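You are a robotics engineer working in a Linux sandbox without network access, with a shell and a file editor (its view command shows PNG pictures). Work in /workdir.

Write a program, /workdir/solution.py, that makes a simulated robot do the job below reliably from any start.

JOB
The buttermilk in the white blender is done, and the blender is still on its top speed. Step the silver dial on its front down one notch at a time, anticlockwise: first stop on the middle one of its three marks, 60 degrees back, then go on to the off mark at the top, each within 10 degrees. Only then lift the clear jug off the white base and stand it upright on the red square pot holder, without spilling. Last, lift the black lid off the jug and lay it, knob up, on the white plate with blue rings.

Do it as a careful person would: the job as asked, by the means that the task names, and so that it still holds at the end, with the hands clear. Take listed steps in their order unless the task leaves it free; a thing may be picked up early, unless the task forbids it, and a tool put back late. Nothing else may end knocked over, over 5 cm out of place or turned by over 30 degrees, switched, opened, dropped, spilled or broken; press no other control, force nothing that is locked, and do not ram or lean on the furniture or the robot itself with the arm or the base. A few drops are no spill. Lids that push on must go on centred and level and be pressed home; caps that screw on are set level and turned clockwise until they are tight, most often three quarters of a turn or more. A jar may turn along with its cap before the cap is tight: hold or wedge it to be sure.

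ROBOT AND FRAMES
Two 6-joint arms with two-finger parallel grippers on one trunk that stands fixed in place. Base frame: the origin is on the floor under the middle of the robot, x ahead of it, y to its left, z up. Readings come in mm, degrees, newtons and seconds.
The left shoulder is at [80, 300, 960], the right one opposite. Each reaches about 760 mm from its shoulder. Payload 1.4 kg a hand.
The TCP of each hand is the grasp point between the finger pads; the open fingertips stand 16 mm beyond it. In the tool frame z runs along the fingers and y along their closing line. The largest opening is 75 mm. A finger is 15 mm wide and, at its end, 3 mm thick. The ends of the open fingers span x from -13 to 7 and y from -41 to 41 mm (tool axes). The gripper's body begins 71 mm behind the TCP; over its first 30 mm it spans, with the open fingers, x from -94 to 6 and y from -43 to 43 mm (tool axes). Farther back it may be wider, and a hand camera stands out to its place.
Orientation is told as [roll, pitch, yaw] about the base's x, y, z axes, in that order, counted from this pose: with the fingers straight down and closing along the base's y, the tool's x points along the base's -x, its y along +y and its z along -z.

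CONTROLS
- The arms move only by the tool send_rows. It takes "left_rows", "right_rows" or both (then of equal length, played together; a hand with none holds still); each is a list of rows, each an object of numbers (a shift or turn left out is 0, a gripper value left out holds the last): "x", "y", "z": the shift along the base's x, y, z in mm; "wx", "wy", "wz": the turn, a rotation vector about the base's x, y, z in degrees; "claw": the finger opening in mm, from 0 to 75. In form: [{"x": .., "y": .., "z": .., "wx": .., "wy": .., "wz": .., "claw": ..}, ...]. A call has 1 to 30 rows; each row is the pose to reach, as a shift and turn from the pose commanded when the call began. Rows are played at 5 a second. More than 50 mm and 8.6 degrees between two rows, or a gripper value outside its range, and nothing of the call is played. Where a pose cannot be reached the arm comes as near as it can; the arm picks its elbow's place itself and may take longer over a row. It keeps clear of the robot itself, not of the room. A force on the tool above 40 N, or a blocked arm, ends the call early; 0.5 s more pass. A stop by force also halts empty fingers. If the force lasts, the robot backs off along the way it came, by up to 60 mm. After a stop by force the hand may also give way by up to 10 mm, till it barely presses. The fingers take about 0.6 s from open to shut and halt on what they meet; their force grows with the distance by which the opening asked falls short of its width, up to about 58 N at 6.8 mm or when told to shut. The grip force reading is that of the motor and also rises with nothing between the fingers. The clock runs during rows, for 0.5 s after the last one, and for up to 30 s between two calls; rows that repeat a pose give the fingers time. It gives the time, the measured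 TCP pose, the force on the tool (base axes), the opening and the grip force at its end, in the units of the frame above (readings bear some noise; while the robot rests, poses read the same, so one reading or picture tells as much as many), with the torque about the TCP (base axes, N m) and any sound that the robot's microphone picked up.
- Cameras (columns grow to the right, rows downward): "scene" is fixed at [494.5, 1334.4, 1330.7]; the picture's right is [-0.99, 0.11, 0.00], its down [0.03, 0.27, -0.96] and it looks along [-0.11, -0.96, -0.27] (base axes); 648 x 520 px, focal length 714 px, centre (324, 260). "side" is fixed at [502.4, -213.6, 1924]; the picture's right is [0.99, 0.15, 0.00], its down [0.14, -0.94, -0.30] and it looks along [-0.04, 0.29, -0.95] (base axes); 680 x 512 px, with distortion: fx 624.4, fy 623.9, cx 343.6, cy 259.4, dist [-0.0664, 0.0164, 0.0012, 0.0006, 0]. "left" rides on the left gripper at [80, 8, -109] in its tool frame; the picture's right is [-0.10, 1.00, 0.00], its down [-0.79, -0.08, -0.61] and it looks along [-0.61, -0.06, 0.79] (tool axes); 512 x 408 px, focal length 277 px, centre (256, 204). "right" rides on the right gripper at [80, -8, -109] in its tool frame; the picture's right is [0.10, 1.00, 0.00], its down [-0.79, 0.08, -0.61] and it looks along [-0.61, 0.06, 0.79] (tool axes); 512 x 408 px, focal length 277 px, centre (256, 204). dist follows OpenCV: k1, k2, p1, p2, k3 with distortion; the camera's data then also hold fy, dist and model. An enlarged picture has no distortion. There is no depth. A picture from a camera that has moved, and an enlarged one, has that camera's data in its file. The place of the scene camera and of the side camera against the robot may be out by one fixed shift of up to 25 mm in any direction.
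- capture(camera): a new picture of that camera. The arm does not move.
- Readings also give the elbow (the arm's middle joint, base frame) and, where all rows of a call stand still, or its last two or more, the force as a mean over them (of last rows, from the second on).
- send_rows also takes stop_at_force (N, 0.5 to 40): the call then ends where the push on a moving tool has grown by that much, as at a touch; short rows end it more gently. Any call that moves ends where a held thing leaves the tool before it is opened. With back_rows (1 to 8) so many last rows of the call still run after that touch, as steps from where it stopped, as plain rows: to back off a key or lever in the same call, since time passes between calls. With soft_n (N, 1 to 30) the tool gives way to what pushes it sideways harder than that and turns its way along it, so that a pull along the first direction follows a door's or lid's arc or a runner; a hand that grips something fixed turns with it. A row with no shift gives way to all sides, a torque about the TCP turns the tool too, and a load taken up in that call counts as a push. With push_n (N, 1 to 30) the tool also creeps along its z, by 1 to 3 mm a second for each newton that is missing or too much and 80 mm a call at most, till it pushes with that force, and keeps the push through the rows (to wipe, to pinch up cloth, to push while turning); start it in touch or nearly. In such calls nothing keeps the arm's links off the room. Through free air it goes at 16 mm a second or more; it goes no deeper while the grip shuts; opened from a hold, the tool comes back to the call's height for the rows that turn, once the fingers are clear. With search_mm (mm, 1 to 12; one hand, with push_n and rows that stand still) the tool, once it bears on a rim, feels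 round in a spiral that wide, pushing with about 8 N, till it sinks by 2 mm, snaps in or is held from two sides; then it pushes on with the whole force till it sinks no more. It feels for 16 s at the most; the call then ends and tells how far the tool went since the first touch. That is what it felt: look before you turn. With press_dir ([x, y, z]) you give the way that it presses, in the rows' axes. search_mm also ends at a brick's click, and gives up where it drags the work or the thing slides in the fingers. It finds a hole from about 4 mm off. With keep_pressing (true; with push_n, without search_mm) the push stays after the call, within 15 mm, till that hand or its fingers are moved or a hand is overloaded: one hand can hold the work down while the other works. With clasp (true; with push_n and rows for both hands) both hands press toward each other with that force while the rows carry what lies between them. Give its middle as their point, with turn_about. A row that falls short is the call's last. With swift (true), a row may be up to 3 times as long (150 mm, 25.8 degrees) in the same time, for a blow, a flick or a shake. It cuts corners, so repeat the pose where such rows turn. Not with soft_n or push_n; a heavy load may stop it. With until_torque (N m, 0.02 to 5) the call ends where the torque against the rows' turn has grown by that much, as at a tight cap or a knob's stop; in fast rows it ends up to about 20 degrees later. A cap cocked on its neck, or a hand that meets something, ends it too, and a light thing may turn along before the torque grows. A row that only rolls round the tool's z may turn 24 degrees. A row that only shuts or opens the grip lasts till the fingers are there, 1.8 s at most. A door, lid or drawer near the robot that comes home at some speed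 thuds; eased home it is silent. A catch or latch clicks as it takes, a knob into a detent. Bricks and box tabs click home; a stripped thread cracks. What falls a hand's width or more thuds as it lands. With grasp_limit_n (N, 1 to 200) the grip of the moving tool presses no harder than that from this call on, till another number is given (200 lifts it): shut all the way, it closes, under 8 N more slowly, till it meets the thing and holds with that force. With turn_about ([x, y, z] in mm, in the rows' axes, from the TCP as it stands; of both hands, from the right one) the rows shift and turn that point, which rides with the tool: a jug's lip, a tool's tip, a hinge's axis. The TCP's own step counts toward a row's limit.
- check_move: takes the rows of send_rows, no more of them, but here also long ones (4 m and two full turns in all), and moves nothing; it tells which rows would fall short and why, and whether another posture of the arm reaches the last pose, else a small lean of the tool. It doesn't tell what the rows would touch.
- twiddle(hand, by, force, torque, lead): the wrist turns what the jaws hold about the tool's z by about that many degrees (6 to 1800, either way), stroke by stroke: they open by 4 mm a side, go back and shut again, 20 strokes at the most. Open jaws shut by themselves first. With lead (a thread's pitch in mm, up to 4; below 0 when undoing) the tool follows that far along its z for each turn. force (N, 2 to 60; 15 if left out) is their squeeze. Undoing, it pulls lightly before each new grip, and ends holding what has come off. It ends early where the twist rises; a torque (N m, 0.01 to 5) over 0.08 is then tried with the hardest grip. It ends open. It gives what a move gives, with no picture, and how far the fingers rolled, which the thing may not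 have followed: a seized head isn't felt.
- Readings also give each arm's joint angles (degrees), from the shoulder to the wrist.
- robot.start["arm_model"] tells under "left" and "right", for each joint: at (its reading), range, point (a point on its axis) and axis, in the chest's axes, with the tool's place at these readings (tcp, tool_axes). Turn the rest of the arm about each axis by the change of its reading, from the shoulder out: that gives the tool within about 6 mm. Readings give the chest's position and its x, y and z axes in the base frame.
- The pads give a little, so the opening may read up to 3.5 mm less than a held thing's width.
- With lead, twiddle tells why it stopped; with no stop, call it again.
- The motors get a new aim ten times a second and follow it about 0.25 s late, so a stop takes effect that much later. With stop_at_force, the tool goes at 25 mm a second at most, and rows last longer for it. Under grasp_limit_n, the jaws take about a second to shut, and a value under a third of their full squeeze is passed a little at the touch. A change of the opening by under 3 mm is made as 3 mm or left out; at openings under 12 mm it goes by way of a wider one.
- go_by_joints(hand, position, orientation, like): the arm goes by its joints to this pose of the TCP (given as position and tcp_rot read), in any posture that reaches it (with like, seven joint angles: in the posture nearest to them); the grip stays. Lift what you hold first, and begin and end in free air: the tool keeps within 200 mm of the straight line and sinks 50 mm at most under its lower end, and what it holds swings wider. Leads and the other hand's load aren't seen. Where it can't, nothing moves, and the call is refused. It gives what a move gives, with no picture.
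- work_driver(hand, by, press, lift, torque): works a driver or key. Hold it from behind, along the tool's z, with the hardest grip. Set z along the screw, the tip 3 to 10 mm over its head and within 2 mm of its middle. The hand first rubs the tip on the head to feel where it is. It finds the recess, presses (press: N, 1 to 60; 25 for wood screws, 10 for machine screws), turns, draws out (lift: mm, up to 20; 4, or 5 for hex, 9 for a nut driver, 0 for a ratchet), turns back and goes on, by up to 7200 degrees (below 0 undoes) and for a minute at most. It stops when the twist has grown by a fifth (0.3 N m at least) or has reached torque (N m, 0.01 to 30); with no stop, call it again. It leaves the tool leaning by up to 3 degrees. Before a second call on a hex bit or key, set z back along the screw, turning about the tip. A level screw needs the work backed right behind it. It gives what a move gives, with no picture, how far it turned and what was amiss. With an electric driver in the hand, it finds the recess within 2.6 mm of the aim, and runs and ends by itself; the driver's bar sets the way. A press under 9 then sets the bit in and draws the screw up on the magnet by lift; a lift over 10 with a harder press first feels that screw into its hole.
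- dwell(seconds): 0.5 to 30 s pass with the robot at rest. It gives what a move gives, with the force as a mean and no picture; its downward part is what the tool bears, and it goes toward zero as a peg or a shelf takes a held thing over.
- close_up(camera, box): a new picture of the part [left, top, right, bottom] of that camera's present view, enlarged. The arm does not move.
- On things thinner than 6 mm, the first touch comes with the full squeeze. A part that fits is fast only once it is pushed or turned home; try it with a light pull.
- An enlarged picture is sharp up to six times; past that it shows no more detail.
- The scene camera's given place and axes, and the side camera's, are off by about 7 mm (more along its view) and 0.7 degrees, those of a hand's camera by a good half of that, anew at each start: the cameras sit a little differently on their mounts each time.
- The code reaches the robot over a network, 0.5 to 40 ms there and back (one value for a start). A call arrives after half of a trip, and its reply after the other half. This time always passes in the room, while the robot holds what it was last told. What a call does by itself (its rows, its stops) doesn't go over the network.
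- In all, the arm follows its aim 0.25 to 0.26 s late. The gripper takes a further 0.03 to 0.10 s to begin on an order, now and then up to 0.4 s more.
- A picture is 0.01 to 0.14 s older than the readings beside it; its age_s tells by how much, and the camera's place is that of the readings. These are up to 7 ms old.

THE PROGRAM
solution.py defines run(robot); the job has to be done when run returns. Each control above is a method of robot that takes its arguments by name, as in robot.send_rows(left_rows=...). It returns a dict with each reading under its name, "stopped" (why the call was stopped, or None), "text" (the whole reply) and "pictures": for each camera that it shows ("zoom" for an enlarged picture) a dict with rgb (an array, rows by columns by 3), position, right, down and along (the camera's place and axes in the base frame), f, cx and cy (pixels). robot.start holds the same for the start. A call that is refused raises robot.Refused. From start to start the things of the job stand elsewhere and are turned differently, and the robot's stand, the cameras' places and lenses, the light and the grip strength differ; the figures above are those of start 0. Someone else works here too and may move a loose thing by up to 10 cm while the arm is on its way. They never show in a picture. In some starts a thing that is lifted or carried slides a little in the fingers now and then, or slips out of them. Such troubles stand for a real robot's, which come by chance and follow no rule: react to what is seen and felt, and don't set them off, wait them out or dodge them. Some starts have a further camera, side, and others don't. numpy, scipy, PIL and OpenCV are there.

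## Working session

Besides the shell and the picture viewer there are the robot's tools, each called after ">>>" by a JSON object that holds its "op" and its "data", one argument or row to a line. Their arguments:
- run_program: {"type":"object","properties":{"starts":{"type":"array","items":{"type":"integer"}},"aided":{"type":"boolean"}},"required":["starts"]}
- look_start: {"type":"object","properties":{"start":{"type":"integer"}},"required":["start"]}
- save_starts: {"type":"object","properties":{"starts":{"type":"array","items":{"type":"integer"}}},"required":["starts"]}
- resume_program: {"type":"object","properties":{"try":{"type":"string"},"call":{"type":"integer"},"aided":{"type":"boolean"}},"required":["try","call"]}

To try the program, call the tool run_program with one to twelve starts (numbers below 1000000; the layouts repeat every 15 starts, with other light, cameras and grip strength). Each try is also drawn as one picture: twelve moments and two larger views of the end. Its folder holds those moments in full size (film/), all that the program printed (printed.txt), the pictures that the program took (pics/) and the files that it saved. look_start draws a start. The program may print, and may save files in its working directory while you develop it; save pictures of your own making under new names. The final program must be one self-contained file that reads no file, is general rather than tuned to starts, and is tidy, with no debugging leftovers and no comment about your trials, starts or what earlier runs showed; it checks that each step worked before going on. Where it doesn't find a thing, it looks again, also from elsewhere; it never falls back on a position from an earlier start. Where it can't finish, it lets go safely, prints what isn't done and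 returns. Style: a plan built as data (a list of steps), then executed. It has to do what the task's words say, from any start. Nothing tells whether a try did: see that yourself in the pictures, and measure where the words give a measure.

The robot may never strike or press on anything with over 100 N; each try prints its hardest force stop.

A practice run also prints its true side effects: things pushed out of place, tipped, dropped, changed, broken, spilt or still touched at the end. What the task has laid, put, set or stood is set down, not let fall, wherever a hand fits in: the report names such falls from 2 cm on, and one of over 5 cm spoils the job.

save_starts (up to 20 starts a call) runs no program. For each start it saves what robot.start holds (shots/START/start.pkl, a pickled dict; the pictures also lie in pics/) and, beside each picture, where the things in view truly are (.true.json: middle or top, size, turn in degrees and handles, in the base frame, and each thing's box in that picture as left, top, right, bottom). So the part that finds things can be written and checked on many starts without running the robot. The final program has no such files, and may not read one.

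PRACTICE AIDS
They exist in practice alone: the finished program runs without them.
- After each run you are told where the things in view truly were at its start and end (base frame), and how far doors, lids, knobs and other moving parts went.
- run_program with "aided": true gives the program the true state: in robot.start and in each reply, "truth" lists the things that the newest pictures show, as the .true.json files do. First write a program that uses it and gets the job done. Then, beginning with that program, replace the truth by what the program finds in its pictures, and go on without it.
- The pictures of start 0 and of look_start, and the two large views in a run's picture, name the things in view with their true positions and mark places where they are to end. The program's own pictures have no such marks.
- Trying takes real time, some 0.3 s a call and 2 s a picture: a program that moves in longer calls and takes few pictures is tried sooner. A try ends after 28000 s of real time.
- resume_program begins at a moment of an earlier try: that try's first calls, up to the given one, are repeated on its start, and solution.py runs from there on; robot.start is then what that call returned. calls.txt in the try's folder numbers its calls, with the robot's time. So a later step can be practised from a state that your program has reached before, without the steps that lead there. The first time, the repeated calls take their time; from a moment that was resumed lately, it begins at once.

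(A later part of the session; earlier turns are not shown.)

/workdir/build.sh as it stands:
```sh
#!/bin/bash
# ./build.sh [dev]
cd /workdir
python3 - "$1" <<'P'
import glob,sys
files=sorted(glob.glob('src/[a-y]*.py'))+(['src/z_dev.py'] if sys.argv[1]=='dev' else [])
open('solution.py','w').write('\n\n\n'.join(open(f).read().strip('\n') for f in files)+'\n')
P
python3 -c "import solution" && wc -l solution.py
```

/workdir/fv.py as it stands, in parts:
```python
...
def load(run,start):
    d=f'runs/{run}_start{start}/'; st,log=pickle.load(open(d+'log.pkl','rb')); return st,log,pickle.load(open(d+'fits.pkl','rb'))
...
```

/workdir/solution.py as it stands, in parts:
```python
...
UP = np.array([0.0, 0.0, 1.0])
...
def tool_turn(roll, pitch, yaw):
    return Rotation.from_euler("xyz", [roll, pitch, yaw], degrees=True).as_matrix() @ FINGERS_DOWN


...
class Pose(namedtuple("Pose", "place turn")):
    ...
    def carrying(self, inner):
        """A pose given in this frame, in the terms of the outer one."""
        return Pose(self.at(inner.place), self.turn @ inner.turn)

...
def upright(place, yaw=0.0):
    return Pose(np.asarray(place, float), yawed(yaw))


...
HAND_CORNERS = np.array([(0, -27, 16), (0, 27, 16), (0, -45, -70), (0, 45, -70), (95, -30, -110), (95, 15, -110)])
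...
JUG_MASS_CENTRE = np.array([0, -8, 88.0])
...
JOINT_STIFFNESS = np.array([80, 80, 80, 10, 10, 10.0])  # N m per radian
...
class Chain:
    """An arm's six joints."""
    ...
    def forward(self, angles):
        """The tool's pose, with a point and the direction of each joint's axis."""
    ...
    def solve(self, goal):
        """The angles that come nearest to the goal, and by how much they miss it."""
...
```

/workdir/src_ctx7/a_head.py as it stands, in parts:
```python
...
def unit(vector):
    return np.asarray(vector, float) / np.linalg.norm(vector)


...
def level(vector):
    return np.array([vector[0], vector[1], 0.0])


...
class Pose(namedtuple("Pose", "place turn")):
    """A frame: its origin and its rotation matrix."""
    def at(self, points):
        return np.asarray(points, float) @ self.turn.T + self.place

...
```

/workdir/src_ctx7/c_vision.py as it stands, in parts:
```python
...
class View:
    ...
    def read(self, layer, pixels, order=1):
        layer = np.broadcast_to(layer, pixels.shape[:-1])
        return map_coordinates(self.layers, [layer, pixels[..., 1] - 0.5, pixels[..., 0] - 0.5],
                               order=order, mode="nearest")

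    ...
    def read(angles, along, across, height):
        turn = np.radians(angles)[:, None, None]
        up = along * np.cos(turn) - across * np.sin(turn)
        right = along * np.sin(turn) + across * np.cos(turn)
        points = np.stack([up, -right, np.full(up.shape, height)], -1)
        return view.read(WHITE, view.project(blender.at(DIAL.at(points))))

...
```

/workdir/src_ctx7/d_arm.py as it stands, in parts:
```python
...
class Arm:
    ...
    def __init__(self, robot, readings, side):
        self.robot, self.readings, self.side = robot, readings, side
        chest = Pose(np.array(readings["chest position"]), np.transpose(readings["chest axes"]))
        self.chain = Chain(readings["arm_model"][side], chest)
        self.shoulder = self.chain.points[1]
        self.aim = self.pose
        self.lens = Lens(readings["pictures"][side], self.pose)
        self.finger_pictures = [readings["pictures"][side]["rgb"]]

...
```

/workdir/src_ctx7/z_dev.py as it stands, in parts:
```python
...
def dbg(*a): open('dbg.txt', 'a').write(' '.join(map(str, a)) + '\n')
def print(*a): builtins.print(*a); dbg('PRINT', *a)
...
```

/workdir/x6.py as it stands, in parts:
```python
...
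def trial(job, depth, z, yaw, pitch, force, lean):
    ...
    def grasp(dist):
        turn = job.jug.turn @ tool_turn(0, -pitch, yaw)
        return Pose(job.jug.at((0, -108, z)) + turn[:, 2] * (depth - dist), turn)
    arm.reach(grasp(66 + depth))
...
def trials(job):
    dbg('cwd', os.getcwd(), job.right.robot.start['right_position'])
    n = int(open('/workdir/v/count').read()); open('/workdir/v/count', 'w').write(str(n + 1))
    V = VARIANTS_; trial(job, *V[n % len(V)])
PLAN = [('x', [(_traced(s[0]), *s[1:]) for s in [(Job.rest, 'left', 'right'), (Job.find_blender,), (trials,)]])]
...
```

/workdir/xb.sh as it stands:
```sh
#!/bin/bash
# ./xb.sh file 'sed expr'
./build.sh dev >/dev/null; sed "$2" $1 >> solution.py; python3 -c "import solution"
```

>>> {"op": "run_program", "data": {
  "starts": [51,52],
  "aided": true
}}

```text
start 51: the program ran to its end; ended at 50 s after 52 calls; force stops 0; side effects: mixer jug tipped; mixer jug is still touched; mixer lid was dragged, not carried; picture: runs/040_start51/film.png
truly, at the start (base frame, mm): mixer grinder speed dial middle [577.0, -60.0, 885.0], turned to 120.0 degrees (shut 0.0, open 120.0); blender jug middle [670.0, -85.0, 1053.0], turned -90.0 degrees; pot holder middle [512.0, 119.0, 806.0], turned 0.0 degrees; blender lid middle [670.0, -60.0, 1162.0], turned -90.0 degrees; dinner plate middle [331.0, 369.0, 812.0], turned 0.0 degrees; tongs middle [515.0, 425.0, 815.0], turned -87.0 degrees; chilli middle [450.0, -100.0, 810.0], turned -80.0 degrees; chilli middle [485.0, -100.0, 810.0], turned -88.0 degrees; chilli middle [520.0, -100.0, 810.0], turned -96.0 degrees; cinnamon jar middle [685.0, 305.0, 923.0], turned 180.0 degrees; oil spoon middle [565.0, 500.0, 807.0],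 turned 82.0 degrees; dish cloth middle [303.0, -3.0, 801.0], its own corners [[224.0, 82.0, 801.0], [219.0, -77.0, 801.0], [378.0, -84.0, 801.0], [383.0, 75.0, 801.0]], 100% lying open; paprika jar middle [690.0, 305.0, 1045.0], turned 180.0 degrees; oil jar middle [722.0, 437.0, 874.0], turned -72.0 degrees; lid middle [722.0, 437.0, 940.0], turned -72.0 degrees; wooden spatula middle [687.0, 506.0, 869.0], turned -178.0 degrees
truly, at the end (base frame, mm): mixer grinder speed dial middle [577.0, -60.0, 885.0], turned to 120.0 degrees (shut 0.0, open 120.0); blender jug middle [721.0, -134.0, 1053.0], turned -119.0 degrees; pot holder middle [512.0, 119.0, 806.0], turned 0.0 degrees; blender lid middle [774.0, -56.0, 1115.0], turned -119.0 degrees; dinner plate middle [331.0, 369.0, 812.0], turned 0.0 degrees; mixer grinder middle [670.0, -60.0, 875.0], turned -90.0 degrees; rava jar middle [885.0, -60.0, 1414.0], turned -90.0 degrees; paprika jar middle [690.0, 305.0, 1045.0], turned 180.0 degrees; tongs middle [515.0, 425.0, 815.0], turned -87.0 degrees; mixer grinder cord middle [878.0, 18.0, 872.0]; mixer grinder plug middle [988.0, 50.0, 1030.0], turned -90.0 degrees; chilli middle [520.0, -100.0, 810.0], turned -96.0 degrees; chilli middle [485.0, -100.0, 810.0], turned -88.0 degrees; cinnamon jar middle [685.0, 305.0, 923.0], turned 180.0 degrees; kitchen scale tare button middle [694.0, 90.0, 819.0], slid to -0.0 (shut 0.0, open 2.0); ragi flour jar middle [885.0, 70.0, 1421.0], turned -90.0 degrees
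truly, parts that move: mixer grinder speed dial turns from 0 (shut) to 120 (open) degrees: 120 at the start, 120 to 120 on the way, 120 at the end; kitchen scale tare button slides from 0 (shut) to 2 (open) mm: -0 at the start, -0 to -0 on the way, -0 at the end
Done.

start 52: the program ran to its end; ended at 37 s after 36 calls; force stops 0; side effects: mixer jug tipped; spilled 131 ml or g; mixer jug was dropped, not set down; something was spilt; blender jug was let fall 16 cm into its place; picture: runs/040_start52/film.png
truly, at the start (base frame, mm): mixer grinder speed dial middle [577.0, -60.0, 885.0], turned to 120.0 degrees (shut 0.0, open 120.0); blender jug middle [670.0, -85.0, 1053.0], turned -90.0 degrees; pot holder middle [547.0, 127.0, 806.0], turned 177.0 degrees; blender lid middle [670.0, -60.0, 1162.0], turned -90.0 degrees; dinner plate middle [310.0, 386.0, 812.0], turned 102.0 degrees; tongs middle [515.0, 425.0, 815.0], turned -87.0 degrees; chilli middle [450.0, -100.0, 810.0], turned -80.0 degrees; chilli middle [485.0, -100.0, 810.0], turned -88.0 degrees; chilli middle [520.0, -100.0, 810.0], turned -96.0 degrees; cinnamon jar middle [685.0, 305.0, 923.0], turned 180.0 degrees; oil spoon middle [565.0, 500.0, 807.0], turned 82.0 degrees; lid middle [685.0, 305.0, 957.0], turned 180.0 degrees; top right drawers drawer middle [441.0, 50.0, 688.0], slid to 0.0 (shut 0.0, open 475.0); dish cloth middle [303.0, -3.0, 801.0], its own corners [[224.0, 82.0, 801.0], [219.0, -77.0, 801.0], [378.0, -84.0, 801.0], [383.0, 75.0, 801.0]], 100% lying open; paprika jar middle [690.0, 305.0, 1045.0], turned 180.0 degrees; lid middle [690.0, 305.0, 1079.0], turned 180.0 degrees
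truly, at the end (base frame, mm): mixer grinder speed dial middle [577.0, -60.0, 885.0], turned to 120.0 degrees (shut 0.0, open 120.0); blender jug middle [852.0, -150.0, 875.0], turned -87.0 degrees; pot holder middle [547.0, 127.0, 806.0], turned 177.0 degrees; blender lid middle [972.0, -99.0, 871.0], turned -118.0 degrees; dinner plate middle [310.0, 386.0, 812.0], turned 102.0 degrees; lid middle [885.0, -180.0, 1431.0], turned -90.0 degrees; rava jar middle [885.0, -60.0, 1414.0], turned -90.0 degrees; steel tumbler middle [885.0, -300.0, 1408.0], turned -90.0 degrees; lid middle [885.0, -60.0, 1461.0], turned -90.0 degrees; ragi flour jar middle [885.0, 70.0, 1421.0], turned -90.0 degrees; steel tumbler middle [885.0, -410.0, 1408.0], turned -90.0 degrees; lid middle [690.0, 305.0, 1079.0], turned 180.0 degrees; tongs middle [515.0, 425.0, 815.0], turned -87.0 degrees; paprika jar middle [690.0, 305.0, 1045.0], turned 180.0 degrees; lid middle [685.0, 305.0, 957.0], turned 180.0 degrees; lid middle [885.0, 70.0, 1476.0], turned -90.0 degrees
truly, parts that move: mixer grinder speed dial turns from 0 (shut) to 120 (open) degrees: 120 at the start, 120 to 120 on the way, 120 at the end; top right drawers drawer slides from 0 (shut) to 475 (open) mm: 0 at the start, 0 to 0 on the way, 0 at the end; kitchen scale tare button slides from 0 (shut) to 2 (open) mm: -0 at the start, -0 to -0 on the way, -0 at the end
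Done.
```

```bash
cd /workdir && grep -hE "^X|PRINT|cwd" runs/040_start*/dbg.txt | cut -c1-200
```

```text
cwd /workdir/runs/040_start51 [400.2, -302.2, 885.4]
X --- depth 24 z 111 yaw -8 pitch 88 force 2 lean (0, 0, 0)
X grip    [33] tilt 1 rel lean [-1.  1.] yaw 9 low z 948 tcp [  -9. -105.  129.] w 17.9 g 4.5 rot [ 3.  0. -8.]
X up20    [37] tilt 10 rel lean [-10.  -1.] yaw 10 low z 948 tcp [  -9. -111.  139.] w 26.0 g 9.2 rot [ 9. -4. -7.]
X up45    [39] tilt 16 rel lean [-16.  -0.] yaw 7 low z 947 tcp [  -9. -114.  141.] w 30.2 g 9.4 rot [ 8. -2. -7.]
X up70    [41] tilt 23 rel lean [-23.   3.] yaw 2 low z 947 tcp [ -11. -116.  141.] w 34.6 g 9.7 rot [ 7. -0. -7.]
X up90    [44] tilt 44 rel lean [-36.  24.] yaw -32 low z 917 tcp [ -20. -135.  153.] w 37.8 g 2.8 rot [ 7.  2. -8.]
X up110   [46] tilt 43 rel lean [-35.  24.] yaw -30 low z 946 tcp [ -22. -134.  153.] w 37.8 g 2.6 rot [ 7.  1. -8.]
X shaken  [52] tilt 44 rel lean [-36.  25.] yaw -31 low z 927 tcp [ -20. -136.  151.] w 37.9 g 3.3 rot [ 7.  1. -8.]
PRINT Done.
cwd /workdir/runs/040_start52 [398.9, -301.3, 885.5]
X --- depth 24 z 111 yaw 0 pitch 88 force 2 lean (0, 0, 0)
X grip    [24] tilt 0 rel lean [0. 0.] yaw 1 low z 950 tcp [  23. -109.  118.] w 14.9 g 3.7 rot [2. 2. 0.]
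X up20    [28] tilt 6 rel lean [-5.  3.] yaw 2 low z 949 tcp [  22. -108.  129.] w 22.9 g 8.6 rot [ 7. -0.  1.]
X up45    [30] tilt 11 rel lean [-10.   5.] yaw -1 low z 949 tcp [  21. -107.  129.] w 26.4 g 9.1 rot [6. 2. 1.]
X up70    [32] tilt 29 rel lean [-16.  24.] yaw -22 low z 947 tcp [   9. -108.  143.] w 30.7 g 1.9 rot [8. 0. 1.]
X stop nd): the held thing left the tool; the commanded p
X up90    [36] tilt 87 rel lean [-19.  85.] yaw -12 low z 809 tcp [-377. -181.  -47.] w 0.0 g 0.1 rot [ 14. -17.   2.]
PRINT Done.
```

```bash
cd /workdir && python3 - <<'P'
import pickle,numpy as np
st,log=pickle.load(open('runs/040_start51/log.pkl','rb'))
print(st['arm_model']['right']['range'], st['arm_model']['right']['at'])
s=open('x6.py').read()
s=s.replace("return Pose(job.jug.at((0, -108, z)) + turn[:, 2] * (depth - dist), turn)","return Pose(job.jug.at((0, -108, z)) + turn[:, 2] * depth - dist * unit(level(turn[:, 2])), turn)")
s=s.replace("    dbg('cwd', os.getcwd(), job.right.robot.start['right_position'])\n    n = int(open('/workdir/v/count').read()); open('/workdir/v/count', 'w').write(str(n + 1))\n    V = VARIANTS_; trial(job, *V[n % len(V)])","    V = VARIANTS_; trial(job, *V[int(os.getcwd().split('start')[-1])])")
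open('x6.py','w').write(s)
P
./xb.sh x6.py 's/VARIANTS_/{51:(24,111,0,88,2,(0,-25,0)),52:(38,112,0,113,2,(0,0,0)),55:(38,112,0,113,2,(0,-15,0)),54:(34,112,0,105,2,(0,-15,0))}/'
```

```text
[[-148.0, 173.0], [-88.0, 118.0], [0.0, 0.0], [2.0, 175.0], [-88.0, 88.0], [2.0, 178.0], [-118.0, 118.0]] [-0.15, 26.62, 0.0, 93.13, 59.46, 90.36, -0.21]
```

>>> {"op": "run_program", "data": {
  "starts": [51,52,54,55],
  "aided": true
}}

```text
start 51: the program ran to its end; ended at 44 s after 45 calls; force stops 0; side effects: mixer jug is still touched; picture: runs/041_start51/film.png
truly, at the start (base frame, mm): mixer grinder speed dial middle [577.0, -60.0, 885.0], turned to 120.0 degrees (shut 0.0, open 120.0); blender jug middle [670.0, -85.0, 1053.0], turned -90.0 degrees; pot holder middle [512.0, 119.0, 806.0], turned 0.0 degrees; blender lid middle [670.0, -60.0, 1162.0], turned -90.0 degrees; dinner plate middle [331.0, 369.0, 812.0], turned 0.0 degrees; tongs middle [515.0, 425.0, 815.0], turned -87.0 degrees; chilli middle [450.0, -100.0, 810.0], turned -80.0 degrees; chilli middle [485.0, -100.0, 810.0], turned -88.0 degrees; chilli middle [520.0, -100.0, 810.0], turned -96.0 degrees; cinnamon jar middle [685.0, 305.0, 923.0], turned 180.0 degrees; oil spoon middle [565.0, 500.0, 807.0], turned 82.0 degrees; dish cloth middle [303.0, -3.0, 801.0], its own corners [[224.0, 82.0, 801.0], [219.0, -77.0, 801.0], [378.0, -84.0, 801.0], [383.0, 75.0, 801.0]], 100% lying open; paprika jar middle [690.0, 305.0, 1045.0], turned 180.0 degrees; oil jar middle [722.0, 437.0, 874.0], turned -72.0 degrees; lid middle [722.0, 437.0, 940.0], turned -72.0 degrees; wooden spatula middle [687.0, 506.0, 869.0], turned -178.0 degrees
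truly, at the end (base frame, mm): mixer grinder speed dial middle [577.0, -60.0, 885.0], turned to 120.0 degrees (shut 0.0, open 120.0); blender jug middle [621.0, -98.0, 1120.0], turned -79.0 degrees; pot holder middle [512.0, 119.0, 806.0], turned 0.0 degrees; blender lid middle [578.0, -60.0, 1216.0], turned -80.0 degrees; dinner plate middle [331.0, 369.0, 812.0], turned 0.0 degrees; mixer grinder middle [670.0, -60.0, 875.0], turned -90.0 degrees; rava jar middle [885.0, -60.0, 1414.0], turned -90.0 degrees; paprika jar middle [690.0, 305.0, 1045.0], turned 180.0 degrees; steel tumbler middle [885.0, -300.0, 1408.0], turned -90.0 degrees; tongs middle [515.0, 425.0, 815.0], turned -87.0 degrees; chilli middle [520.0, -100.0, 810.0], turned -96.0 degrees; chilli middle [485.0, -100.0, 810.0], turned -88.0 degrees; cinnamon jar middle [685.0, 305.0, 923.0], turned 180.0 degrees; chilli middle [450.0, -100.0, 810.0], turned -80.0 degrees; mixer grinder cord middle [878.0, 18.0, 872.0]; mixer grinder plug middle [988.0, 50.0, 1030.0], turned -90.0 degrees
truly, parts that move: mixer grinder speed dial turns from 0 (shut) to 120 (open) degrees: 120 at the start, 120 to 120 on the way, 120 at the end; kitchen scale tare button slides from 0 (shut) to 2 (open) mm: -0 at the start, -0 to -0 on the way, -0 at the end
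Done.

start 52: the program ran to its end; ended at 57 s after 50 calls; force stops 0; side effects: mixer jug is still touched; picture: runs/041_start52/film.png
truly, at the start (base frame, mm): mixer grinder speed dial middle [577.0, -60.0, 885.0], turned to 120.0 degrees (shut 0.0, open 120.0); blender jug middle [670.0, -85.0, 1053.0], turned -90.0 degrees; pot holder middle [547.0, 127.0, 806.0], turned 177.0 degrees; blender lid middle [670.0, -60.0, 1162.0], turned -90.0 degrees; dinner plate middle [310.0, 386.0, 812.0], turned 102.0 degrees; tongs middle [515.0, 425.0, 815.0], turned -87.0 degrees; chilli middle [450.0, -100.0, 810.0], turned -80.0 degrees; chilli middle [485.0, -100.0, 810.0], turned -88.0 degrees; chilli middle [520.0, -100.0, 810.0], turned -96.0 degrees; cinnamon jar middle [685.0, 305.0, 923.0], turned 180.0 degrees; oil spoon middle [565.0, 500.0, 807.0], turned 82.0 degrees; lid middle [685.0, 305.0, 957.0], turned 180.0 degrees; top right drawers drawer middle [441.0, 50.0, 688.0], slid to 0.0 (shut 0.0, open 475.0); dish cloth middle [303.0, -3.0, 801.0], its own corners [[224.0, 82.0, 801.0], [219.0, -77.0, 801.0], [378.0, -84.0, 801.0], [383.0, 75.0, 801.0]], 100% lying open; paprika jar middle [690.0, 305.0, 1045.0], turned 180.0 degrees; lid middle [690.0, 305.0, 1079.0], turned 180.0 degrees
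truly, at the end (base frame, mm): mixer grinder speed dial middle [577.0, -60.0, 885.0], turned to 120.0 degrees (shut 0.0, open 120.0); blender jug middle [694.0, -88.0, 1128.0], turned -83.0 degrees; pot holder middle [547.0, 127.0, 806.0], turned 177.0 degrees; blender lid middle [687.0, -42.0, 1230.0], turned -83.0 degrees; dinner plate middle [310.0, 386.0, 812.0], turned 102.0 degrees; rava jar middle [885.0, -60.0, 1414.0], turned -90.0 degrees; mixer grinder middle [670.0, -60.0, 875.0], turned -90.0 degrees; mixer grinder plug middle [988.0, 50.0, 1030.0], turned -90.0 degrees; lid middle [690.0, 305.0, 1079.0], turned 180.0 degrees; tongs middle [515.0, 425.0, 815.0], turned -87.0 degrees; paprika jar middle [690.0, 305.0, 1045.0], turned 180.0 degrees; ragi flour jar middle [885.0, 70.0, 1421.0], turned -90.0 degrees; lid middle [685.0, 305.0, 957.0], turned 180.0 degrees; mixer grinder cord middle [878.0, 18.0, 872.0]; cinnamon jar middle [685.0, 305.0, 923.0], turned 180.0 degrees; plug middle [922.0, -371.0, 876.0], turned -90.0 degrees
truly, parts that move: mixer grinder speed dial turns from 0 (shut) to 120 (open) degrees: 120 at the start, 120 to 120 on the way, 120 at the end; top right drawers drawer slides from 0 (shut) to 475 (open) mm: 0 at the start, 0 to 0 on the way, 0 at the end; kitchen scale tare button slides from 0 (shut) to 2 (open) mm: -0 at the start, -0 to -0 on the way, -0 at the end
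Done.

start 54: the program ran to its end; ended at 46 s after 46 calls; force stops 0; side effects: mixer jug is still touched; picture: runs/041_start54/film.png
truly, at the start (base frame, mm): mixer grinder speed dial middle [577.0, -60.0, 885.0], turned to 120.0 degrees (shut 0.0, open 120.0); blender jug middle [670.0, -85.0, 1053.0], turned -90.0 degrees; pot holder middle [508.0, 133.0, 806.0], turned 85.0 degrees; blender lid middle [670.0, -60.0, 1162.0], turned -90.0 degrees; dinner plate middle [313.0, 403.0, 812.0], turned 11.0 degrees; tongs middle [515.0, 425.0, 815.0], turned -87.0 degrees; chilli middle [450.0, -100.0, 810.0], turned -80.0 degrees; chilli middle [485.0, -100.0, 810.0], turned -88.0 degrees; chilli middle [520.0, -100.0, 810.0], turned -96.0 degrees; cinnamon jar middle [685.0, 305.0, 923.0], turned 180.0 degrees; oil spoon middle [565.0, 500.0, 807.0], turned 82.0 degrees; lid middle [685.0, 305.0, 957.0], turned 180.0 degrees; dish cloth middle [303.0, -3.0, 801.0], its own corners [[224.0, 82.0, 801.0], [219.0, -77.0, 801.0], [378.0, -84.0, 801.0], [383.0, 75.0, 801.0]], 100% lying open; paprika jar middle [690.0, 305.0, 1045.0], turned 180.0 degrees; lid middle [690.0, 305.0, 1079.0], turned 180.0 degrees; oil jar middle [722.0, 437.0, 874.0], turned -72.0 degrees
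truly, at the end (base frame, mm): mixer grinder speed dial middle [577.0, -60.0, 885.0], turned to 120.0 degrees (shut 0.0, open 120.0); blender jug middle [634.0, -97.0, 1126.0], turned -86.0 degrees; pot holder middle [508.0, 133.0, 806.0], turned 85.0 degrees; blender lid middle [608.0, -55.0, 1227.0], turned -86.0 degrees; dinner plate middle [313.0, 403.0, 812.0], turned 11.0 degrees; mixer grinder drive middle [670.0, -60.0, 946.0], turned to 120645.5 degrees (shut 0.0, open 180.0); mixer grinder middle [670.0, -60.0, 875.0], turned -90.0 degrees; steel tumbler middle [885.0, -300.0, 1408.0], turned -90.0 degrees; lid middle [690.0, 305.0, 1079.0], turned 180.0 degrees; paprika jar middle [690.0, 305.0, 1045.0], turned 180.0 degrees; tongs middle [515.0, 425.0, 815.0], turned -87.0 degrees; lid middle [685.0, 305.0, 957.0], turned 180.0 degrees; lid middle [885.0, -60.0, 1461.0], turned -90.0 degrees; chilli middle [520.0, -100.0, 810.0], turned -96.0 degrees; cinnamon jar middle [685.0, 305.0, 923.0], turned 180.0 degrees; steel tumbler middle [885.0, -410.0, 1408.0], turned -90.0 degrees
truly, parts that move: mixer grinder speed dial turns from 0 (shut) to 120 (open) degrees: 120 at the start, 120 to 120 on the way, 120 at the end; kitchen scale tare button slides from 0 (shut) to 2 (open) mm: -0 at the start, -0 to -0 on the way, -0 at the end; mixer grinder drive turns from 0 (shut) to 180 (open) degrees: 120646 at the start, 120646 to 120646 on the way, 120646 at the end
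Done.

start 55: the program ran to its end; ended at 40 s after 60 calls; force stops 0; side effects: mixer jug is still touched; picture: runs/041_start55/film.png
truly, at the start (base frame, mm): mixer grinder speed dial middle [577.0, -60.0, 885.0], turned to 120.0 degrees (shut 0.0, open 120.0); blender jug middle [670.0, -85.0, 1053.0], turned -90.0 degrees; pot holder middle [521.0, 151.0, 806.0], turned 91.0 degrees; blender lid middle [670.0, -60.0, 1162.0], turned -90.0 degrees; dinner plate middle [319.0, 403.0, 812.0], turned -177.0 degrees; tongs middle [515.0, 425.0, 815.0], turned -87.0 degrees; chilli middle [450.0, -100.0, 810.0], turned -80.0 degrees; chilli middle [485.0, -100.0, 810.0], turned -88.0 degrees; chilli middle [520.0, -100.0, 810.0], turned -96.0 degrees; cinnamon jar middle [685.0, 305.0, 923.0], turned 180.0 degrees; oil spoon middle [565.0, 500.0, 807.0], turned 82.0 degrees; lid middle [685.0, 305.0, 957.0], turned 180.0 degrees; dish cloth middle [303.0, -3.0, 801.0], its own corners [[224.0, 82.0, 801.0], [219.0, -77.0, 801.0], [378.0, -84.0, 801.0], [383.0, 75.0, 801.0]], 100% lying open; paprika jar middle [690.0, 305.0, 1045.0], turned 180.0 degrees; lid middle [690.0, 305.0, 1079.0], turned 180.0 degrees; oil jar middle [722.0, 437.0, 874.0], turned -72.0 degrees
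truly, at the end (base frame, mm): mixer grinder speed dial middle [577.0, -60.0, 885.0], turned to 120.0 degrees (shut 0.0, open 120.0); blender jug middle [641.0, -97.0, 1131.0], turned -86.0 degrees; pot holder middle [521.0, 151.0, 806.0], turned 91.0 degrees; blender lid middle [615.0, -59.0, 1234.0], turned -86.0 degrees; dinner plate middle [319.0, 403.0, 812.0], turned -177.0 degrees; cumin jar middle [885.0, -180.0, 1399.0], turned -90.0 degrees; rava jar middle [885.0, -60.0, 1414.0], turned -90.0 degrees; lid middle [885.0, -180.0, 1431.0], turned -90.0 degrees; mixer grinder middle [670.0, -60.0, 875.0], turned -90.0 degrees; steel tumbler middle [885.0, -300.0, 1408.0], turned -90.0 degrees; lid middle [690.0, 305.0, 1079.0], turned 180.0 degrees; tongs middle [515.0, 425.0, 815.0], turned -87.0 degrees; paprika jar middle [690.0, 305.0, 1045.0], turned 180.0 degrees; lid middle [685.0, 305.0, 957.0], turned 180.0 degrees; lid middle [885.0, -60.0, 1461.0], turned -90.0 degrees; steel tumbler middle [885.0, -410.0, 1408.0], turned -90.0 degrees
truly, parts that move: mixer grinder speed dial turns from 0 (shut) to 120 (open) degrees: 120 at the start, 120 to 120 on the way, 120 at the end; kitchen scale tare button slides from 0 (shut) to 2 (open) mm: -0 at the start, -0 to -0 on the way, -0 at the end
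Done.
```

```bash
cd /workdir && grep -hE "^X|PRINT|cwd" runs/041_start*/dbg.txt | cut -c1-200
```

```text
X --- depth 24 z 111 yaw 0 pitch 88 force 2 lean (0, -25, 0)
X grip    [25] tilt 1 rel lean [-1.  0.] yaw 2 low z 949 tcp [  14. -110.  129.] w 14.8 g 3.2 rot [1. 0. 0.]
X up20    [29] tilt 8 rel lean [-4.  4.] yaw 10 low z 948 tcp [  14. -110.  143.] w 21.6 g 7.3 rot [  5. -13.   1.]
X up45    [32] tilt 20 rel lean [-7.  6.] yaw 16 low z 947 tcp [  14. -114.  144.] w 23.0 g 5.6 rot [  4. -25.   1.]
X up70    [34] tilt 20 rel lean [-8.  7.] yaw 15 low z 952 tcp [  15. -114.  146.] w 23.0 g 5.8 rot [  4. -24.   1.]
X up90    [37] tilt 20 rel lean [-8.  7.] yaw 15 low z 973 tcp [  15. -114.  146.] w 23.0 g 5.3 rot [  4. -24.   1.]
X up110   [39] tilt 20 rel lean [-8.  7.] yaw 16 low z 993 tcp [  15. -114.  145.] w 23.0 g 5.6 rot [  3. -24.   1.]
X shaken  [45] tilt 22 rel lean [-7.  4.] yaw 14 low z 1001 tcp [  15. -115.  144.] w 23.0 g 5.7 rot [  4. -27.   0.]
PRINT Done.
X --- depth 38 z 112 yaw 0 pitch 113 force 2 lean (0, 0, 0)
X grip    [31] tilt 1 rel lean [ 1. -0.] yaw 13 low z 950 tcp [  25. -100.  151.] w 23.6 g 3.0 rot [  3. -23.  11.]
X up20    [35] tilt 3 rel lean [-3.  1.] yaw 13 low z 950 tcp [  22. -107.  155.] w 22.6 g 9.5 rot [  7. -24.  11.]
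X up45    [37] tilt 9 rel lean [-9.  2.] yaw 14 low z 949 tcp [  21. -108.  154.] w 26.0 g 6.2 rot [  7. -21.  11.]
X up70    [39] tilt 10 rel lean [-10.   2.] yaw 12 low z 967 tcp [  22. -108.  154.] w 26.7 g 5.5 rot [  6. -21.  11.]
X up90    [42] tilt 10 rel lean [-10.   2.] yaw 12 low z 985 tcp [  21. -108.  154.] w 27.0 g 6.1 rot [  6. -21.  11.]
X up110   [44] tilt 10 rel lean [-10.   3.] yaw 12 low z 1004 tcp [  21. -108.  155.] w 27.0 g 5.9 rot [  6. -21.  11.]
X shaken  [50] tilt 12 rel lean [-11.  -2.] yaw 7 low z 1012 tcp [  22. -106.  150.] w 29.4 g 5.5 rot [  7. -23.  10.]
PRINT Done.
X --- depth 34 z 112 yaw 0 pitch 105 force 2 lean (0, -15, 0)
X grip    [27] tilt 0 rel lean [0. 0.] yaw 0 low z 950 tcp [  42. -110.  114.] w 14.9 g 5.9 rot [  2. -13.   1.]
X up20    [31] tilt 9 rel lean [-7.  1.] yaw 7 low z 949 tcp [  40. -112.  123.] w 25.1 g 8.5 rot [  7. -22.   1.]
X up45    [33] tilt 14 rel lean [-9.  4.] yaw 6 low z 949 tcp [  41. -111.  123.] w 25.1 g 6.2 rot [  6. -27.   0.]
X up70    [35] tilt 14 rel lean [-9.  4.] yaw 6 low z 963 tcp [  41. -112.  124.] w 25.1 g 5.7 rot [  5. -27.   0.]
X up90    [38] tilt 14 rel lean [-9.  4.] yaw 6 low z 982 tcp [  41. -112.  124.] w 25.1 g 6.3 rot [  5. -27.   0.]
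X up110   [40] tilt 14 rel lean [-9.  4.] yaw 6 low z 1002 tcp [  41. -113.  124.] w 25.1 g 6.6 rot [  5. -27.   0.]
X shaken  [46] tilt 16 rel lean [-9.  2.] yaw 6 low z 1009 tcp [  41. -113.  122.] w 25.1 g 6.2 rot [  5. -29.   0.]
PRINT Done.
X --- depth 38 z 112 yaw 0 pitch 113 force 2 lean (0, -15, 0)
X grip    [27] tilt 0 rel lean [0. 0.] yaw 0 low z 950 tcp [  35. -109.  138.] w 13.9 g 4.3 rot [  0. -23.   0.]
X up20    [31] tilt 8 rel lean [-6.  2.] yaw 7 low z 948 tcp [  33. -117.  146.] w 22.8 g 8.7 rot [  4. -31.  -1.]
X stop here; nothing moved
X stop here; nothing moved
X stop here; nothing moved
X stop here; nothing moved
X stop here; nothing moved
X stop here; nothing moved
X up45    [31] tilt 8 rel lean [-6. 10.] yaw 7 low z 948 tcp [  33. -117.  146.] w 22.8 g 8.7 rot [  4. -31.  -1.]
X stop here; nothing moved
X stop here; nothing moved
X stop here; nothing moved
X stop here; nothing moved
X stop here; nothing moved
X stop here; nothing moved
X up70    [31] tilt 8 rel lean [-6. 10.] yaw 7 low z 948 tcp [  33. -117.  146.] w 22.8 g 8.7 rot [  4. -31.  -1.]
X stop here; nothing moved
X stop here; nothing moved
X stop here; nothing moved
X up90    [33] tilt 12 rel lean [-8.  6.] yaw 6 low z 982 tcp [  34. -116.  147.] w 23.5 g 5.6 rot [  2. -35.  -1.]
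X up110   [35] tilt 13 rel lean [-8.  5.] yaw 7 low z 1005 tcp [  33. -116.  148.] w 23.5 g 5.2 rot [  3. -37.  -0.]
X stop here; nothing moved
X stop here; nothing moved
X stop here; nothing moved
X stop here; nothing moved
X stop here; nothing moved
X stop here; nothing moved
X shaken  [39] tilt 14 rel lean [-7.  2.] yaw 6 low z 1015 tcp [  34. -115.  147.] w 23.5 g 5.4 rot [  3. -39.  -1.]
PRINT Done.
```

```bash
cd /workdir; ./build.sh; ls shots | head -30 | tr '\n' ' '; cat > k1.py <<'P'
import pickle,json,glob,numpy as np
from solution import *
np.set_printoptions(suppress=True,precision=0,linewidth=200)
def layout(s):
    T={}
    for f in glob.glob(f'shots/{s}/pics/*.true.json'):
        t=json.load(open(f)); t=t['things'] if isinstance(t,dict) else t
        for x in t: T[x['name']]=x
    return np.array(T['blender lid']['centre'][:2]+[800.]),np.array(T['pot holder']['centre'][:2]+[811.])
st=pickle.load(open('shots/0/start.pkl','rb'))
chest=Pose(np.array(st['chest position']),np.transpose(st['chest axes'])); ch=Chain(st['arm_model']['right'],chest)
def grasp(a,yaw=0):
    turn=tool_turn(0,-90-a,yaw); d=24+.62*a
    return Pose(np.array([0,-108,112.])+turn[:,2]*d,turn)
def q(jug,a):
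    g=grasp(a); tool=jug.carrying(g); ang,miss=ch.solve(tool)
    if miss>1: return None
    t,p,ax=ch.forward(ang); tq=np.cross(ax,jug.at(JUG_MASS_CENTRE)-p)@UP*9.6/1000
    return ang+np.degrees(tq/JOINT_STIFFNESS),ang,tool
if __name__=='__main__':
  for s in range(15):
    B,P=layout(s); out=[]
    for sw in (0,20,40,60,80):
        row=[]
        for h in (0,60,120,200):
            best=-99
            for a in range(-15,45,1):
                r=q(upright(P+UP*h,sw),a)
                if r is None or r[0][3]<-86 or abs(r[0][4]-90)>85: continue
                best=a
            row.append(best)
        tool=upright(P,sw).carrying(grasp(10)); gap=np.linalg.norm((tool.at(HAND_CORNERS)-B)[:,:2],axis=1).min()-85
        out.append(f'{sw}:{np.array(row)} g{gap:.0f}')
    base=max([a for a in range(-15,45) if (r:=q(upright(B+UP*150),a)) is not None and r[0][3]>-86],default=-99)
    print(s,B[:2],P[:2],'base',base,' '.join(out))
P
python3 k1.py
```

```text
1135 solution.py
0 1 10 11 12 13 14 15 16 17 18 19 2 3 4 5 6 7 8 9 0 [670. -60.] [480. 100.] base 28 0:[ 2  7 13 21] g62 20:[ 3 10 17 28] g27 40:[ 8 15 22 33] g25 60:[16 21 28 40] g7 80:[36 42 44 44] g14
1 [720. -10.] [530. 150.] base 44 0:[ 7 12 18 27] g62 20:[11 17 24 35] g27 40:[18 25 32 44] g25 60:[36 41 43 41] g7 80:[-99 -99 -99 -99] g14
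2 [720. -60.] [620. 142.] base 40 0:[17 22 29 44] g1 20:[42 34 44 44] g6 40:[ 27  30  31 -99] g-18 60:[-99 -99 -99 -99] g-5 80:[-99 -99 -99 -99] g35
3 [ 670. -110.] [509.  65.] base 27 0:[ 2  7 14 23] g37 20:[ 4 10 18 29] g11 40:[ 9 16 23 34] g13 60:[17 23 29 42] g-4 80:[29 34 37 34] g12
4 [ 720. -110.] [530.  21.] base 37 0:[ 1  7 14 24] g60 20:[ 4 11 18 29] g18 40:[10 16 23 35] g4 60:[18 23 29 42] g-5 80:[25 30 32 26] g-6
5 [720. -60.] [530. 100.] base 40 0:[ 5 10 16 25] g62 20:[ 7 14 21 32] g27 40:[14 20 28 40] g25 60:[25 31 41 44] g7 80:[ 13  15 -99 -99] g14
6 [670. -60.] [512. 119.] base 28 0:[ 4  9 15 24] g36 20:[ 7 13 20 31] g12 40:[13 19 27 39] g12 60:[23 29 37 44] g-3 80:[ 19  22  22 -99] g14
7 [670. -60.] [547. 127.] base 28 0:[ 7 12 18 28] g8 20:[11 17 24 36] g-2 40:[19 25 33 44] g-14 60:[34 39 41 38] g-12 80:[-99 -99 -99 -99] g17
8 [670. -10.] [480. 150.] base 29 0:[ 4  9 14 22] g62 20:[ 6 12 19 30] g27 40:[11 18 25 37] g25 60:[20 26 34 44] g7 80:[26 31 33 26] g14
9 [670. -60.] [508. 133.] base 28 0:[ 5 10 15 24] g45 20:[ 7 13 20 31] g25 40:[13 20 27 39] g21 60:[24 30 39 44] g11 80:[ 17  21  20 -99] g29
10 [670. -60.] [521. 151.] base 28 0:[ 7 12 17 26] g43 20:[10 16 23 34] g31 40:[17 23 31 44] g21 60:[39 44 44 44] g22 80:[-99 -99 -99 -99] g43
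11 [670. -60.] [480. 100.] base 28 0:[ 2  7 13 21] g62 20:[ 3 10 17 28] g27 40:[ 8 15 22 33] g25 60:[16 21 28 40] g7 80:[36 42 44 44] g14
12 [670. -60.] [479.  63.] base 28 0:[ 0  6 12 21] g61 20:[ 1  8 16 27] g18 40:[ 6 13 20 31] g-0 60:[13 19 25 36] g-6 80:[20 24 31 44] g-10
13 [670. -60.] [480. 100.] base 28 0:[ 2  7 13 21] g62 20:[ 3 10 17 28] g27 40:[ 8 15 22 33] g25 60:[16 21 28 40] g7 80:[36 42 44 44] g14
14 [670. -10.] [472. 119.] base 29 0:[ 2  7 13 21] g68 20:[ 3 10 17 28] g26 40:[ 8 15 22 34] g9 60:[16 22 29 41] g2 80:[36 41 44 44] g-1
```

```bash
cd /workdir && sed -n 1,200p runs/041_start52/dbg.txt | grep -E "fit|blender jug|^\[" | sed -n 8,60p | cut -c1-190
```

```text
    fit BLENDER 1.00 at [675.7 -49.1 809.9] moved  rot [ 2.4 -0.6 -0.4] 3.3s
[6] t=10.1 send_rows right p=[518.2, -179.4, 1070.5] r=[7.3, -69.9, -7.3] F=[-5.7, -0.9, -3.1] w=38.1 g=0.0 q=[ 20.3  -0.4 110.7   0.8 108.6   9.7]
[7] t=10.1 capture right
      TRUE blender jug [670.0, -85.0, 1053.0] tilt 0 yaw -90.0 z [950.0, 1155.0]  [[670.0, -168.0, 1077.0]]
    fit JUG 0.88 at [670.1 -59.  964.9] moved  rot [ 1.6 -0.3 12. ] 2.9s
[8] t=13.5 send_rows right p=[547.6, -178.6, 1082.4] r=[20.7, -81.0, -17.8] F=[-0.3, 0.2, 2.5] w=38.1 g=0.2 q=[ 18.5   2.2 115.9 -19.4 105.1   5.5] to_go [76.7 -2.7  6.8]
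[9] t=14.5 send_rows right p=[571.8, -180.1, 1082.0] r=[122.2, -86.1, -116.6] F=[-0.4, 0.7, 3.8] w=38.1 g=0.1 q=[ 16.3   7.8 120.4 -40.3 100.7   2.9] to_go [52.5 -1.2  7.2]
[10] t=15.5 send_rows right p=[596.1, -181.0, 1077.2] r=[167.0, -77.9, -158.3] F=[-3.9, 0.0, 2.9] w=38.1 g=0.1 q=[ 14.1  16.9 121.1 -59.8  95.5   1.6] to_go [28.2 -0.3 12. ]
[11] t=16.7 send_rows right p=[624.1, -181.4, 1090.0] r=[176.8, -66.2, -165.0] F=[-6.7, -1.3, 1.7] w=38.1 g=0.1 q=[ 11.9  27.9 115.2 -76.8  90.3   1.3] to_go [ 0.2  0.1 -0.8]
[12] t=16.7 capture right
      TRUE blender jug [670.0, -85.0, 1053.0] tilt 0 yaw -90.0 z [950.0, 1155.0]  [[670.0, -168.0, 1077.0]]
    fit HANDLE_BEND 0.70 at [669.  -49.4 977.7] moved [-1.1  9.6 12.8] rot [ 1.3 -0.4 12. ] 0.3s
[13] t=17.9 send_rows right p=[632.2, -178.3, 1096.4] r=[176.9, -65.5, -165.0] F=[-3.9, -0.7, -1.5] w=38.1 g=0.0 q=[ 12.   29.  112.3 -75.7  90.4   1.2] to_go [25.3 13.9  6. ]
[14] t=18.6 send_rows right p=[641.0, -175.9, 1097.1] r=[176.7, -66.0, -164.9] F=[-8.0, -2.3, 1.0] w=38.1 g=0.1 q=[ 12.2  30.1 109.7 -73.7  90.6   1.2] to_go [16.5 11.5  5.3]
[15] t=19.4 send_rows right p=[649.1, -168.0, 1098.7] r=[176.8, -66.8, -164.9] F=[-8.5, -2.4, 0.9] w=38.1 g=0.0 q=[ 12.9  31.2 106.7 -70.9  91.1   0.9] to_go [8.4 3.6 3.7]
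[16] t=20.1 send_rows right p=[657.3, -163.4, 1103.4] r=[177.5, -66.4, -165.7] F=[-6.7, -3.1, 0.6] w=38.1 g=0.0 q=[ 13.3  32.5 103.6 -69.7  91.6   0.4] to_go [ 0.2 -1.  -1. ]
[17] t=20.1 capture right
      TRUE blender jug [670.0, -85.0, 1053.0] tilt 0 yaw -90.0 z [950.0, 1155.0]  [[670.0, -168.0, 1077.0]]
    fit HANDLE_BEND 0.88 at [668.2 -45.3 977.9] moved [-0.8  4.1  0.2] rot [ 1.3 -0.4 12. ] 0.3s
[18] t=21.5 send_rows right p=[657.4, -164.1, 1103.5] r=[177.3, -66.4, -165.9] F=[-3.8, -1.2, -0.1] w=29.1 g=0.0 q=[ 13.3  32.5 103.6 -69.7  91.9   0.3]
[19] t=22.2 send_rows right p=[664.6, -162.4, 1102.3] r=[177.3, -66.5, -165.8] F=[-4.7, -2.1, 1.2] w=29.1 g=0.0 q=[ 13.3  33.9 101.4 -68.8  91.9   0.3] to_go [59.7 15.7  0.3]
[20] t=23.0 send_rows right p=[672.1, -160.0, 1103.9] r=[177.3, -66.5, -165.8] F=[-9.2, -2.8, 0.5] w=29.1 g=0.0 q=[ 13.4  35.2  98.9 -67.6  91.9   0.3] to_go [52.2 13.3 -1.3]
[21] t=23.7 send_rows right p=[680.0, -157.9, 1103.9] r=[177.1, -66.2, -165.5] F=[-5.2, -1.5, 0.7] w=29.1 g=0.1 q=[ 13.4  36.9  96.2 -66.9  91.9   0.4] to_go [44.3 11.2 -1.3]
[22] t=24.5 send_rows right p=[687.6, -156.5, 1102.9] r=[177.1, -66.2, -165.6] F=[-9.3, -2.4, 1.3] w=29.1 g=0.0 q=[ 13.3  38.5  93.8 -66.1  91.9   0.5] to_go [36.7  9.8 -0.3]
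[23] t=25.2 send_rows right p=[694.2, -154.4, 1101.2] r=[177.1, -66.9, -165.5] F=[-6.4, -1.0, -0.2] w=29.1 g=0.0 q=[ 13.4  39.6  91.5 -64.2  91.9   0.4] to_go [30.1  7.7  1.4]
[24] t=26.0 send_rows right p=[702.6, -153.2, 1100.3] r=[177.1, -66.9, -165.7] F=[-9.7, -1.8, -1.4] w=29.1 g=1.0 q=[ 13.4  41.3  88.6 -63.   92.    0.4] to_go [21.7  6.5  2.3]
[25] t=26.7 send_rows right p=[709.7, -152.0, 1100.3] r=[176.8, -66.7, -165.6] F=[-7.9, -2.2, -0.5] w=29.1 g=0.8 q=[ 13.3  43.   85.9 -62.2  92.2   0.4] to_go [14.6  5.3  2.3]
[26] t=27.5 send_rows right p=[718.6, -150.9, 1099.6] r=[176.7, -67.0, -165.5] F=[-8.5, -3.4, -1.1] w=28.8 g=0.0 q=[ 13.3  44.7  82.7 -60.5  92.2   0.5] to_go [5.7 4.2 3. ]
[27] t=28.2 send_rows right p=[725.3, -148.8, 1099.6] r=[177.2, -67.3, -165.9] F=[-10.3, -5.0, -0.6] w=28.8 g=0.1 q=[ 13.3  46.1  79.8 -58.6  92.    0.3] to_go [-1.   2.1  3. ]
[28] t=29.0 send_rows right p=[725.5, -148.4, 1100.2] r=[177.4, -67.0, -165.9] F=[-6.8, -2.3, -0.4] w=28.8 g=0.0 q=[ 13.2  46.3  79.7 -59.   91.8   0.3] to_go [-1.2  1.7  2.4]
[29] t=29.7 send_rows right p=[725.3, -148.2, 1100.6] r=[177.2, -66.7, -165.6] F=[-6.3, -3.4, -0.4] w=28.8 g=0.0 q=[ 13.3  46.4  79.7 -59.5  91.8   0.4] to_go [-1.   1.5  2. ]
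[30] t=30.5 send_rows right p=[725.5, -148.1, 1100.9] r=[177.1, -66.7, -165.5] F=[-4.6, -3.0, -1.2] w=28.8 g=0.0 q=[ 13.3  46.4  79.7 -59.4  91.8   0.5] to_go [-1.2  1.4  1.7]
[31] t=37.0 send_rows right p=[725.7, -148.0, 1099.9] r=[177.2, -66.7, -165.6] F=[-5.2, -2.9, -0.6] w=23.6 g=3.0 q=[ 13.3  46.5  79.6 -59.4  91.9   0.4]
[32] t=37.8 go_by_joints right p=[725.9, -149.8, 1101.4] r=[172.2, -66.4, -160.9] F=[-5.8, -1.6, -3.5] w=23.9 g=3.4 q=[ 13.1  46.5  79.6 -59.5  92.4   2.4] foot=[667.6 -43.1 983.3]
[33] t=39.1 go_by_joints right p=[725.3, -151.4, 1106.5] r=[169.8, -65.2, -158.8] F=[3.9, 0.5, -6.7] w=21.7 g=5.6 q=[ 13.   46.3  79.5 -60.2  92.7   3.4] foot=[668.8 -41.8 990.2]
[34] t=40.3 go_by_joints right p=[725.4, -152.1, 1107.6] r=[168.4, -65.1, -157.4] F=[-6.9, -0.6, -2.7] w=20.8 g=7.7 q=[ 13.   46.3  79.4 -60.1  92.8   4.1] foot=[668.4 -41.5 992.5]
[35] t=41.1 go_by_joints right p=[726.6, -152.3, 1112.3] r=[167.9, -65.3, -156.9] F=[3.9, 1.7, -12.1] w=22.6 g=9.5 q=[ 12.9  45.9  78.6 -58.6  92.9   4.2] foot=[668.9 -41.5 997.7]
[36] t=41.9 go_by_joints right p=[727.8, -150.5, 1117.2] r=[167.6, -66.2, -156.5] F=[-4.5, -1.0, -11.8] w=24.5 g=7.3 q=[ 13.   45.3  77.6 -56.1  92.8   4.2] foot=[ 668.1  -40.3 1003. ]
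[37] t=42.6 go_by_joints right p=[729.5, -150.9, 1122.8] r=[168.3, -67.6, -157.4] F=[9.4, 2.3, -12.0] w=26.0 g=6.2 q=[ 13.   44.6  76.2 -52.8  92.8   3.7] foot=[ 668.   -42.  1008.3]
[38] t=43.9 go_by_joints right p=[731.0, -151.8, 1129.3] r=[168.9, -68.7, -158.2] F=[2.2, 1.4, -14.2] w=26.7 g=6.2 q=[ 12.9  44.   74.8 -49.8  92.8   3.2] foot=[ 668.1  -43.9 1014.7]
[39] t=44.7 go_by_joints right p=[731.5, -150.9, 1142.5] r=[169.1, -68.1, -158.3] F=[-8.8, -2.0, -12.8] w=26.7 g=5.5 q=[ 13.   43.6  72.9 -48.   92.8   3.2] foot=[ 669.6  -42.8 1027.5]
[40] t=45.5 go_by_joints right p=[732.2, -151.0, 1150.9] r=[169.0, -68.4, -158.3] F=[-0.1, 0.2, -14.0] w=27.0 g=6.4 q=[ 13.   43.3  71.3 -45.8  92.8   3.2] foot=[ 669.9  -43.  1036.1]
[41] t=46.2 go_by_joints right p=[732.8, -151.0, 1161.2] r=[169.0, -68.4, -158.3] F=[-5.1, -0.9, -14.1] w=27.0 g=6.1 q=[ 13.   42.9  69.5 -43.7  92.8   3.2] foot=[ 670.5  -43.  1046.4]
[42] t=46.2 capture right
      TRUE blender jug [692.0, -84.0, 1099.0] tilt 10 yaw -77.0 z [978.0, 1221.0]  [[711.0, -159.0, 1137.0]]
[43] t=47.1 go_by_joints right p=[733.3, -150.7, 1170.1] r=[169.0, -68.5, -158.2] F=[0.8, -0.3, -12.2] w=27.0 g=6.0 q=[ 13.   42.7  67.8 -41.6  92.8   3.2] foot=[ 670.6  -42.8 1055.3]
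[44] t=47.8 go_by_joints right p=[733.2, -150.9, 1180.4] r=[169.1, -68.4, -158.3] F=[5.8, 1.6, -11.0] w=27.0 g=5.9 q=[ 13.   42.4  65.9 -39.5  92.8   3.2] foot=[ 670.7  -43.  1065.5]
[45] t=49.3 go_by_joints right p=[708.8, -154.1, 1166.8] r=[168.7, -69.0, -158.3] F=[3.7, 0.8, -9.8] w=28.5 g=5.2 q=[ 13.3  36.6  78.3 -45.6  93.4   3. ] foot=[ 645.8  -46.  1052.4]
[46] t=50.7 go_by_joints right p=[721.8, -152.3, 1219.8] r=[169.8, -65.8, -159.0] F=[-9.6, -2.4, -11.7] w=29.1 g=5.5 q=[ 13.1  39.6  64.2 -37.8  93.    3.2] foot=[ 664.5  -43.  1103.6]
[47] t=51.6 go_by_joints right p=[710.6, -131.4, 1154.1] r=[169.1, -70.4, -158.2] F=[11.1, 1.7, -10.3] w=29.1 g=5.2 q=[ 15.7  38.4  77.  -44.7  95.1   2.1] foot=[ 644.2  -25.1 1039.9]
[48] t=53.0 go_by_joints right p=[723.7, -155.1, 1191.2] r=[169.4, -66.1, -159.0] F=[-6.6, -1.6, -9.8] w=29.4 g=5.2 q=[ 12.9  40.2  69.4 -43.1  93.2   3.3] foot=[ 666.4  -45.3 1075.4]
[49] t=56.5 dwell 
[50] t=56.5 capture right
```

```bash
cd /workdir && grep -H "fit JUG" runs/03[2-7]*/dbg.txt runs/04*/dbg.txt | sed 's/runs.//; s/.dbg.txt: *fit JUG//; s/moved *//' | awk '{printf "%s %s %s| ", $1,$2,$(NF-1); if(NR%5==0) print ""}'; python3 fv.py 041 52,51 JUG 2 1.25
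```

```text
032_start51 0.94 -0.6]| 032_start52 0.93 0.9]| 032_start53 0.93 0.1]| 032_start54 0.93 1.2]| 032_start55 0.93 -0.6]| 
032_start56 0.94 1.3]| 032_start57 0.93 -0.2]| 032_start58 0.91 -0.3]| 032_start59 0.94 -1.6]| 032_start60 0.94 ]| 
032_start61 0.94 -0.6]| 032_start62 0.92 2.2]| 033_start51 0.93 -0.2]| 033_start52 0.93 0.8]| 033_start62 0.94 1.3]| 
034_start53 0.94 -1.6]| 034_start57 0.93 0.1]| 034_start62 0.94 -0.2]| 035_start22 0.93 0.2]| 035_start23 0.94 -0.1]| 
035_start41 0.92 ]| 035_start41 0.35 -50.1]| 035_start41 0.32 -50.3]| 035_start41 0.33 ]| 035_start41 0.40 -48.7]| 
035_start41 0.38 -48.7]| 035_start41 0.39 -50.9]| 035_start41 0.41 -65.1]| 035_start41 0.45 -47.9]| 035_start41 0.41 -51.2]| 
035_start43 0.94 0.6]| 036_start51 0.95 -0.8]| 037_start63 0.91 2.6]| 037_start64 0.92 -0.8]| 037_start65 0.94 -0.9]| 
037_start66 0.94 -0.1]| 037_start67 0.92 0.1]| 037_start68 0.94 -1.5]| 037_start69 0.91 2.1]| 037_start70 0.94 -0.5]| 
037_start71 0.94 1.2]| 037_start72 0.93 1.8]| 037_start73 0.94 0.3]| 037_start73 0.30 -66.9]| 037_start73 0.33 -62.4]| 
037_start73 0.34 -64.8]| 037_start73 0.30 -66.6]| 037_start73 0.34 -65.5]| 037_start73 0.40 -49.8]| 037_start73 0.33 -50.7]| 
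037_start73 0.32 -64.4]| 037_start73 0.38 -50.4]| 037_start74 0.93 0.8]| 040_start51 0.95 -0.7]| 040_start52 0.95 0.3]| 
041_start51 0.95 0.4]| 041_start52 0.88 ]| 041_start54 0.94 0.8]| 041_start55 0.95 0.5]| 
```

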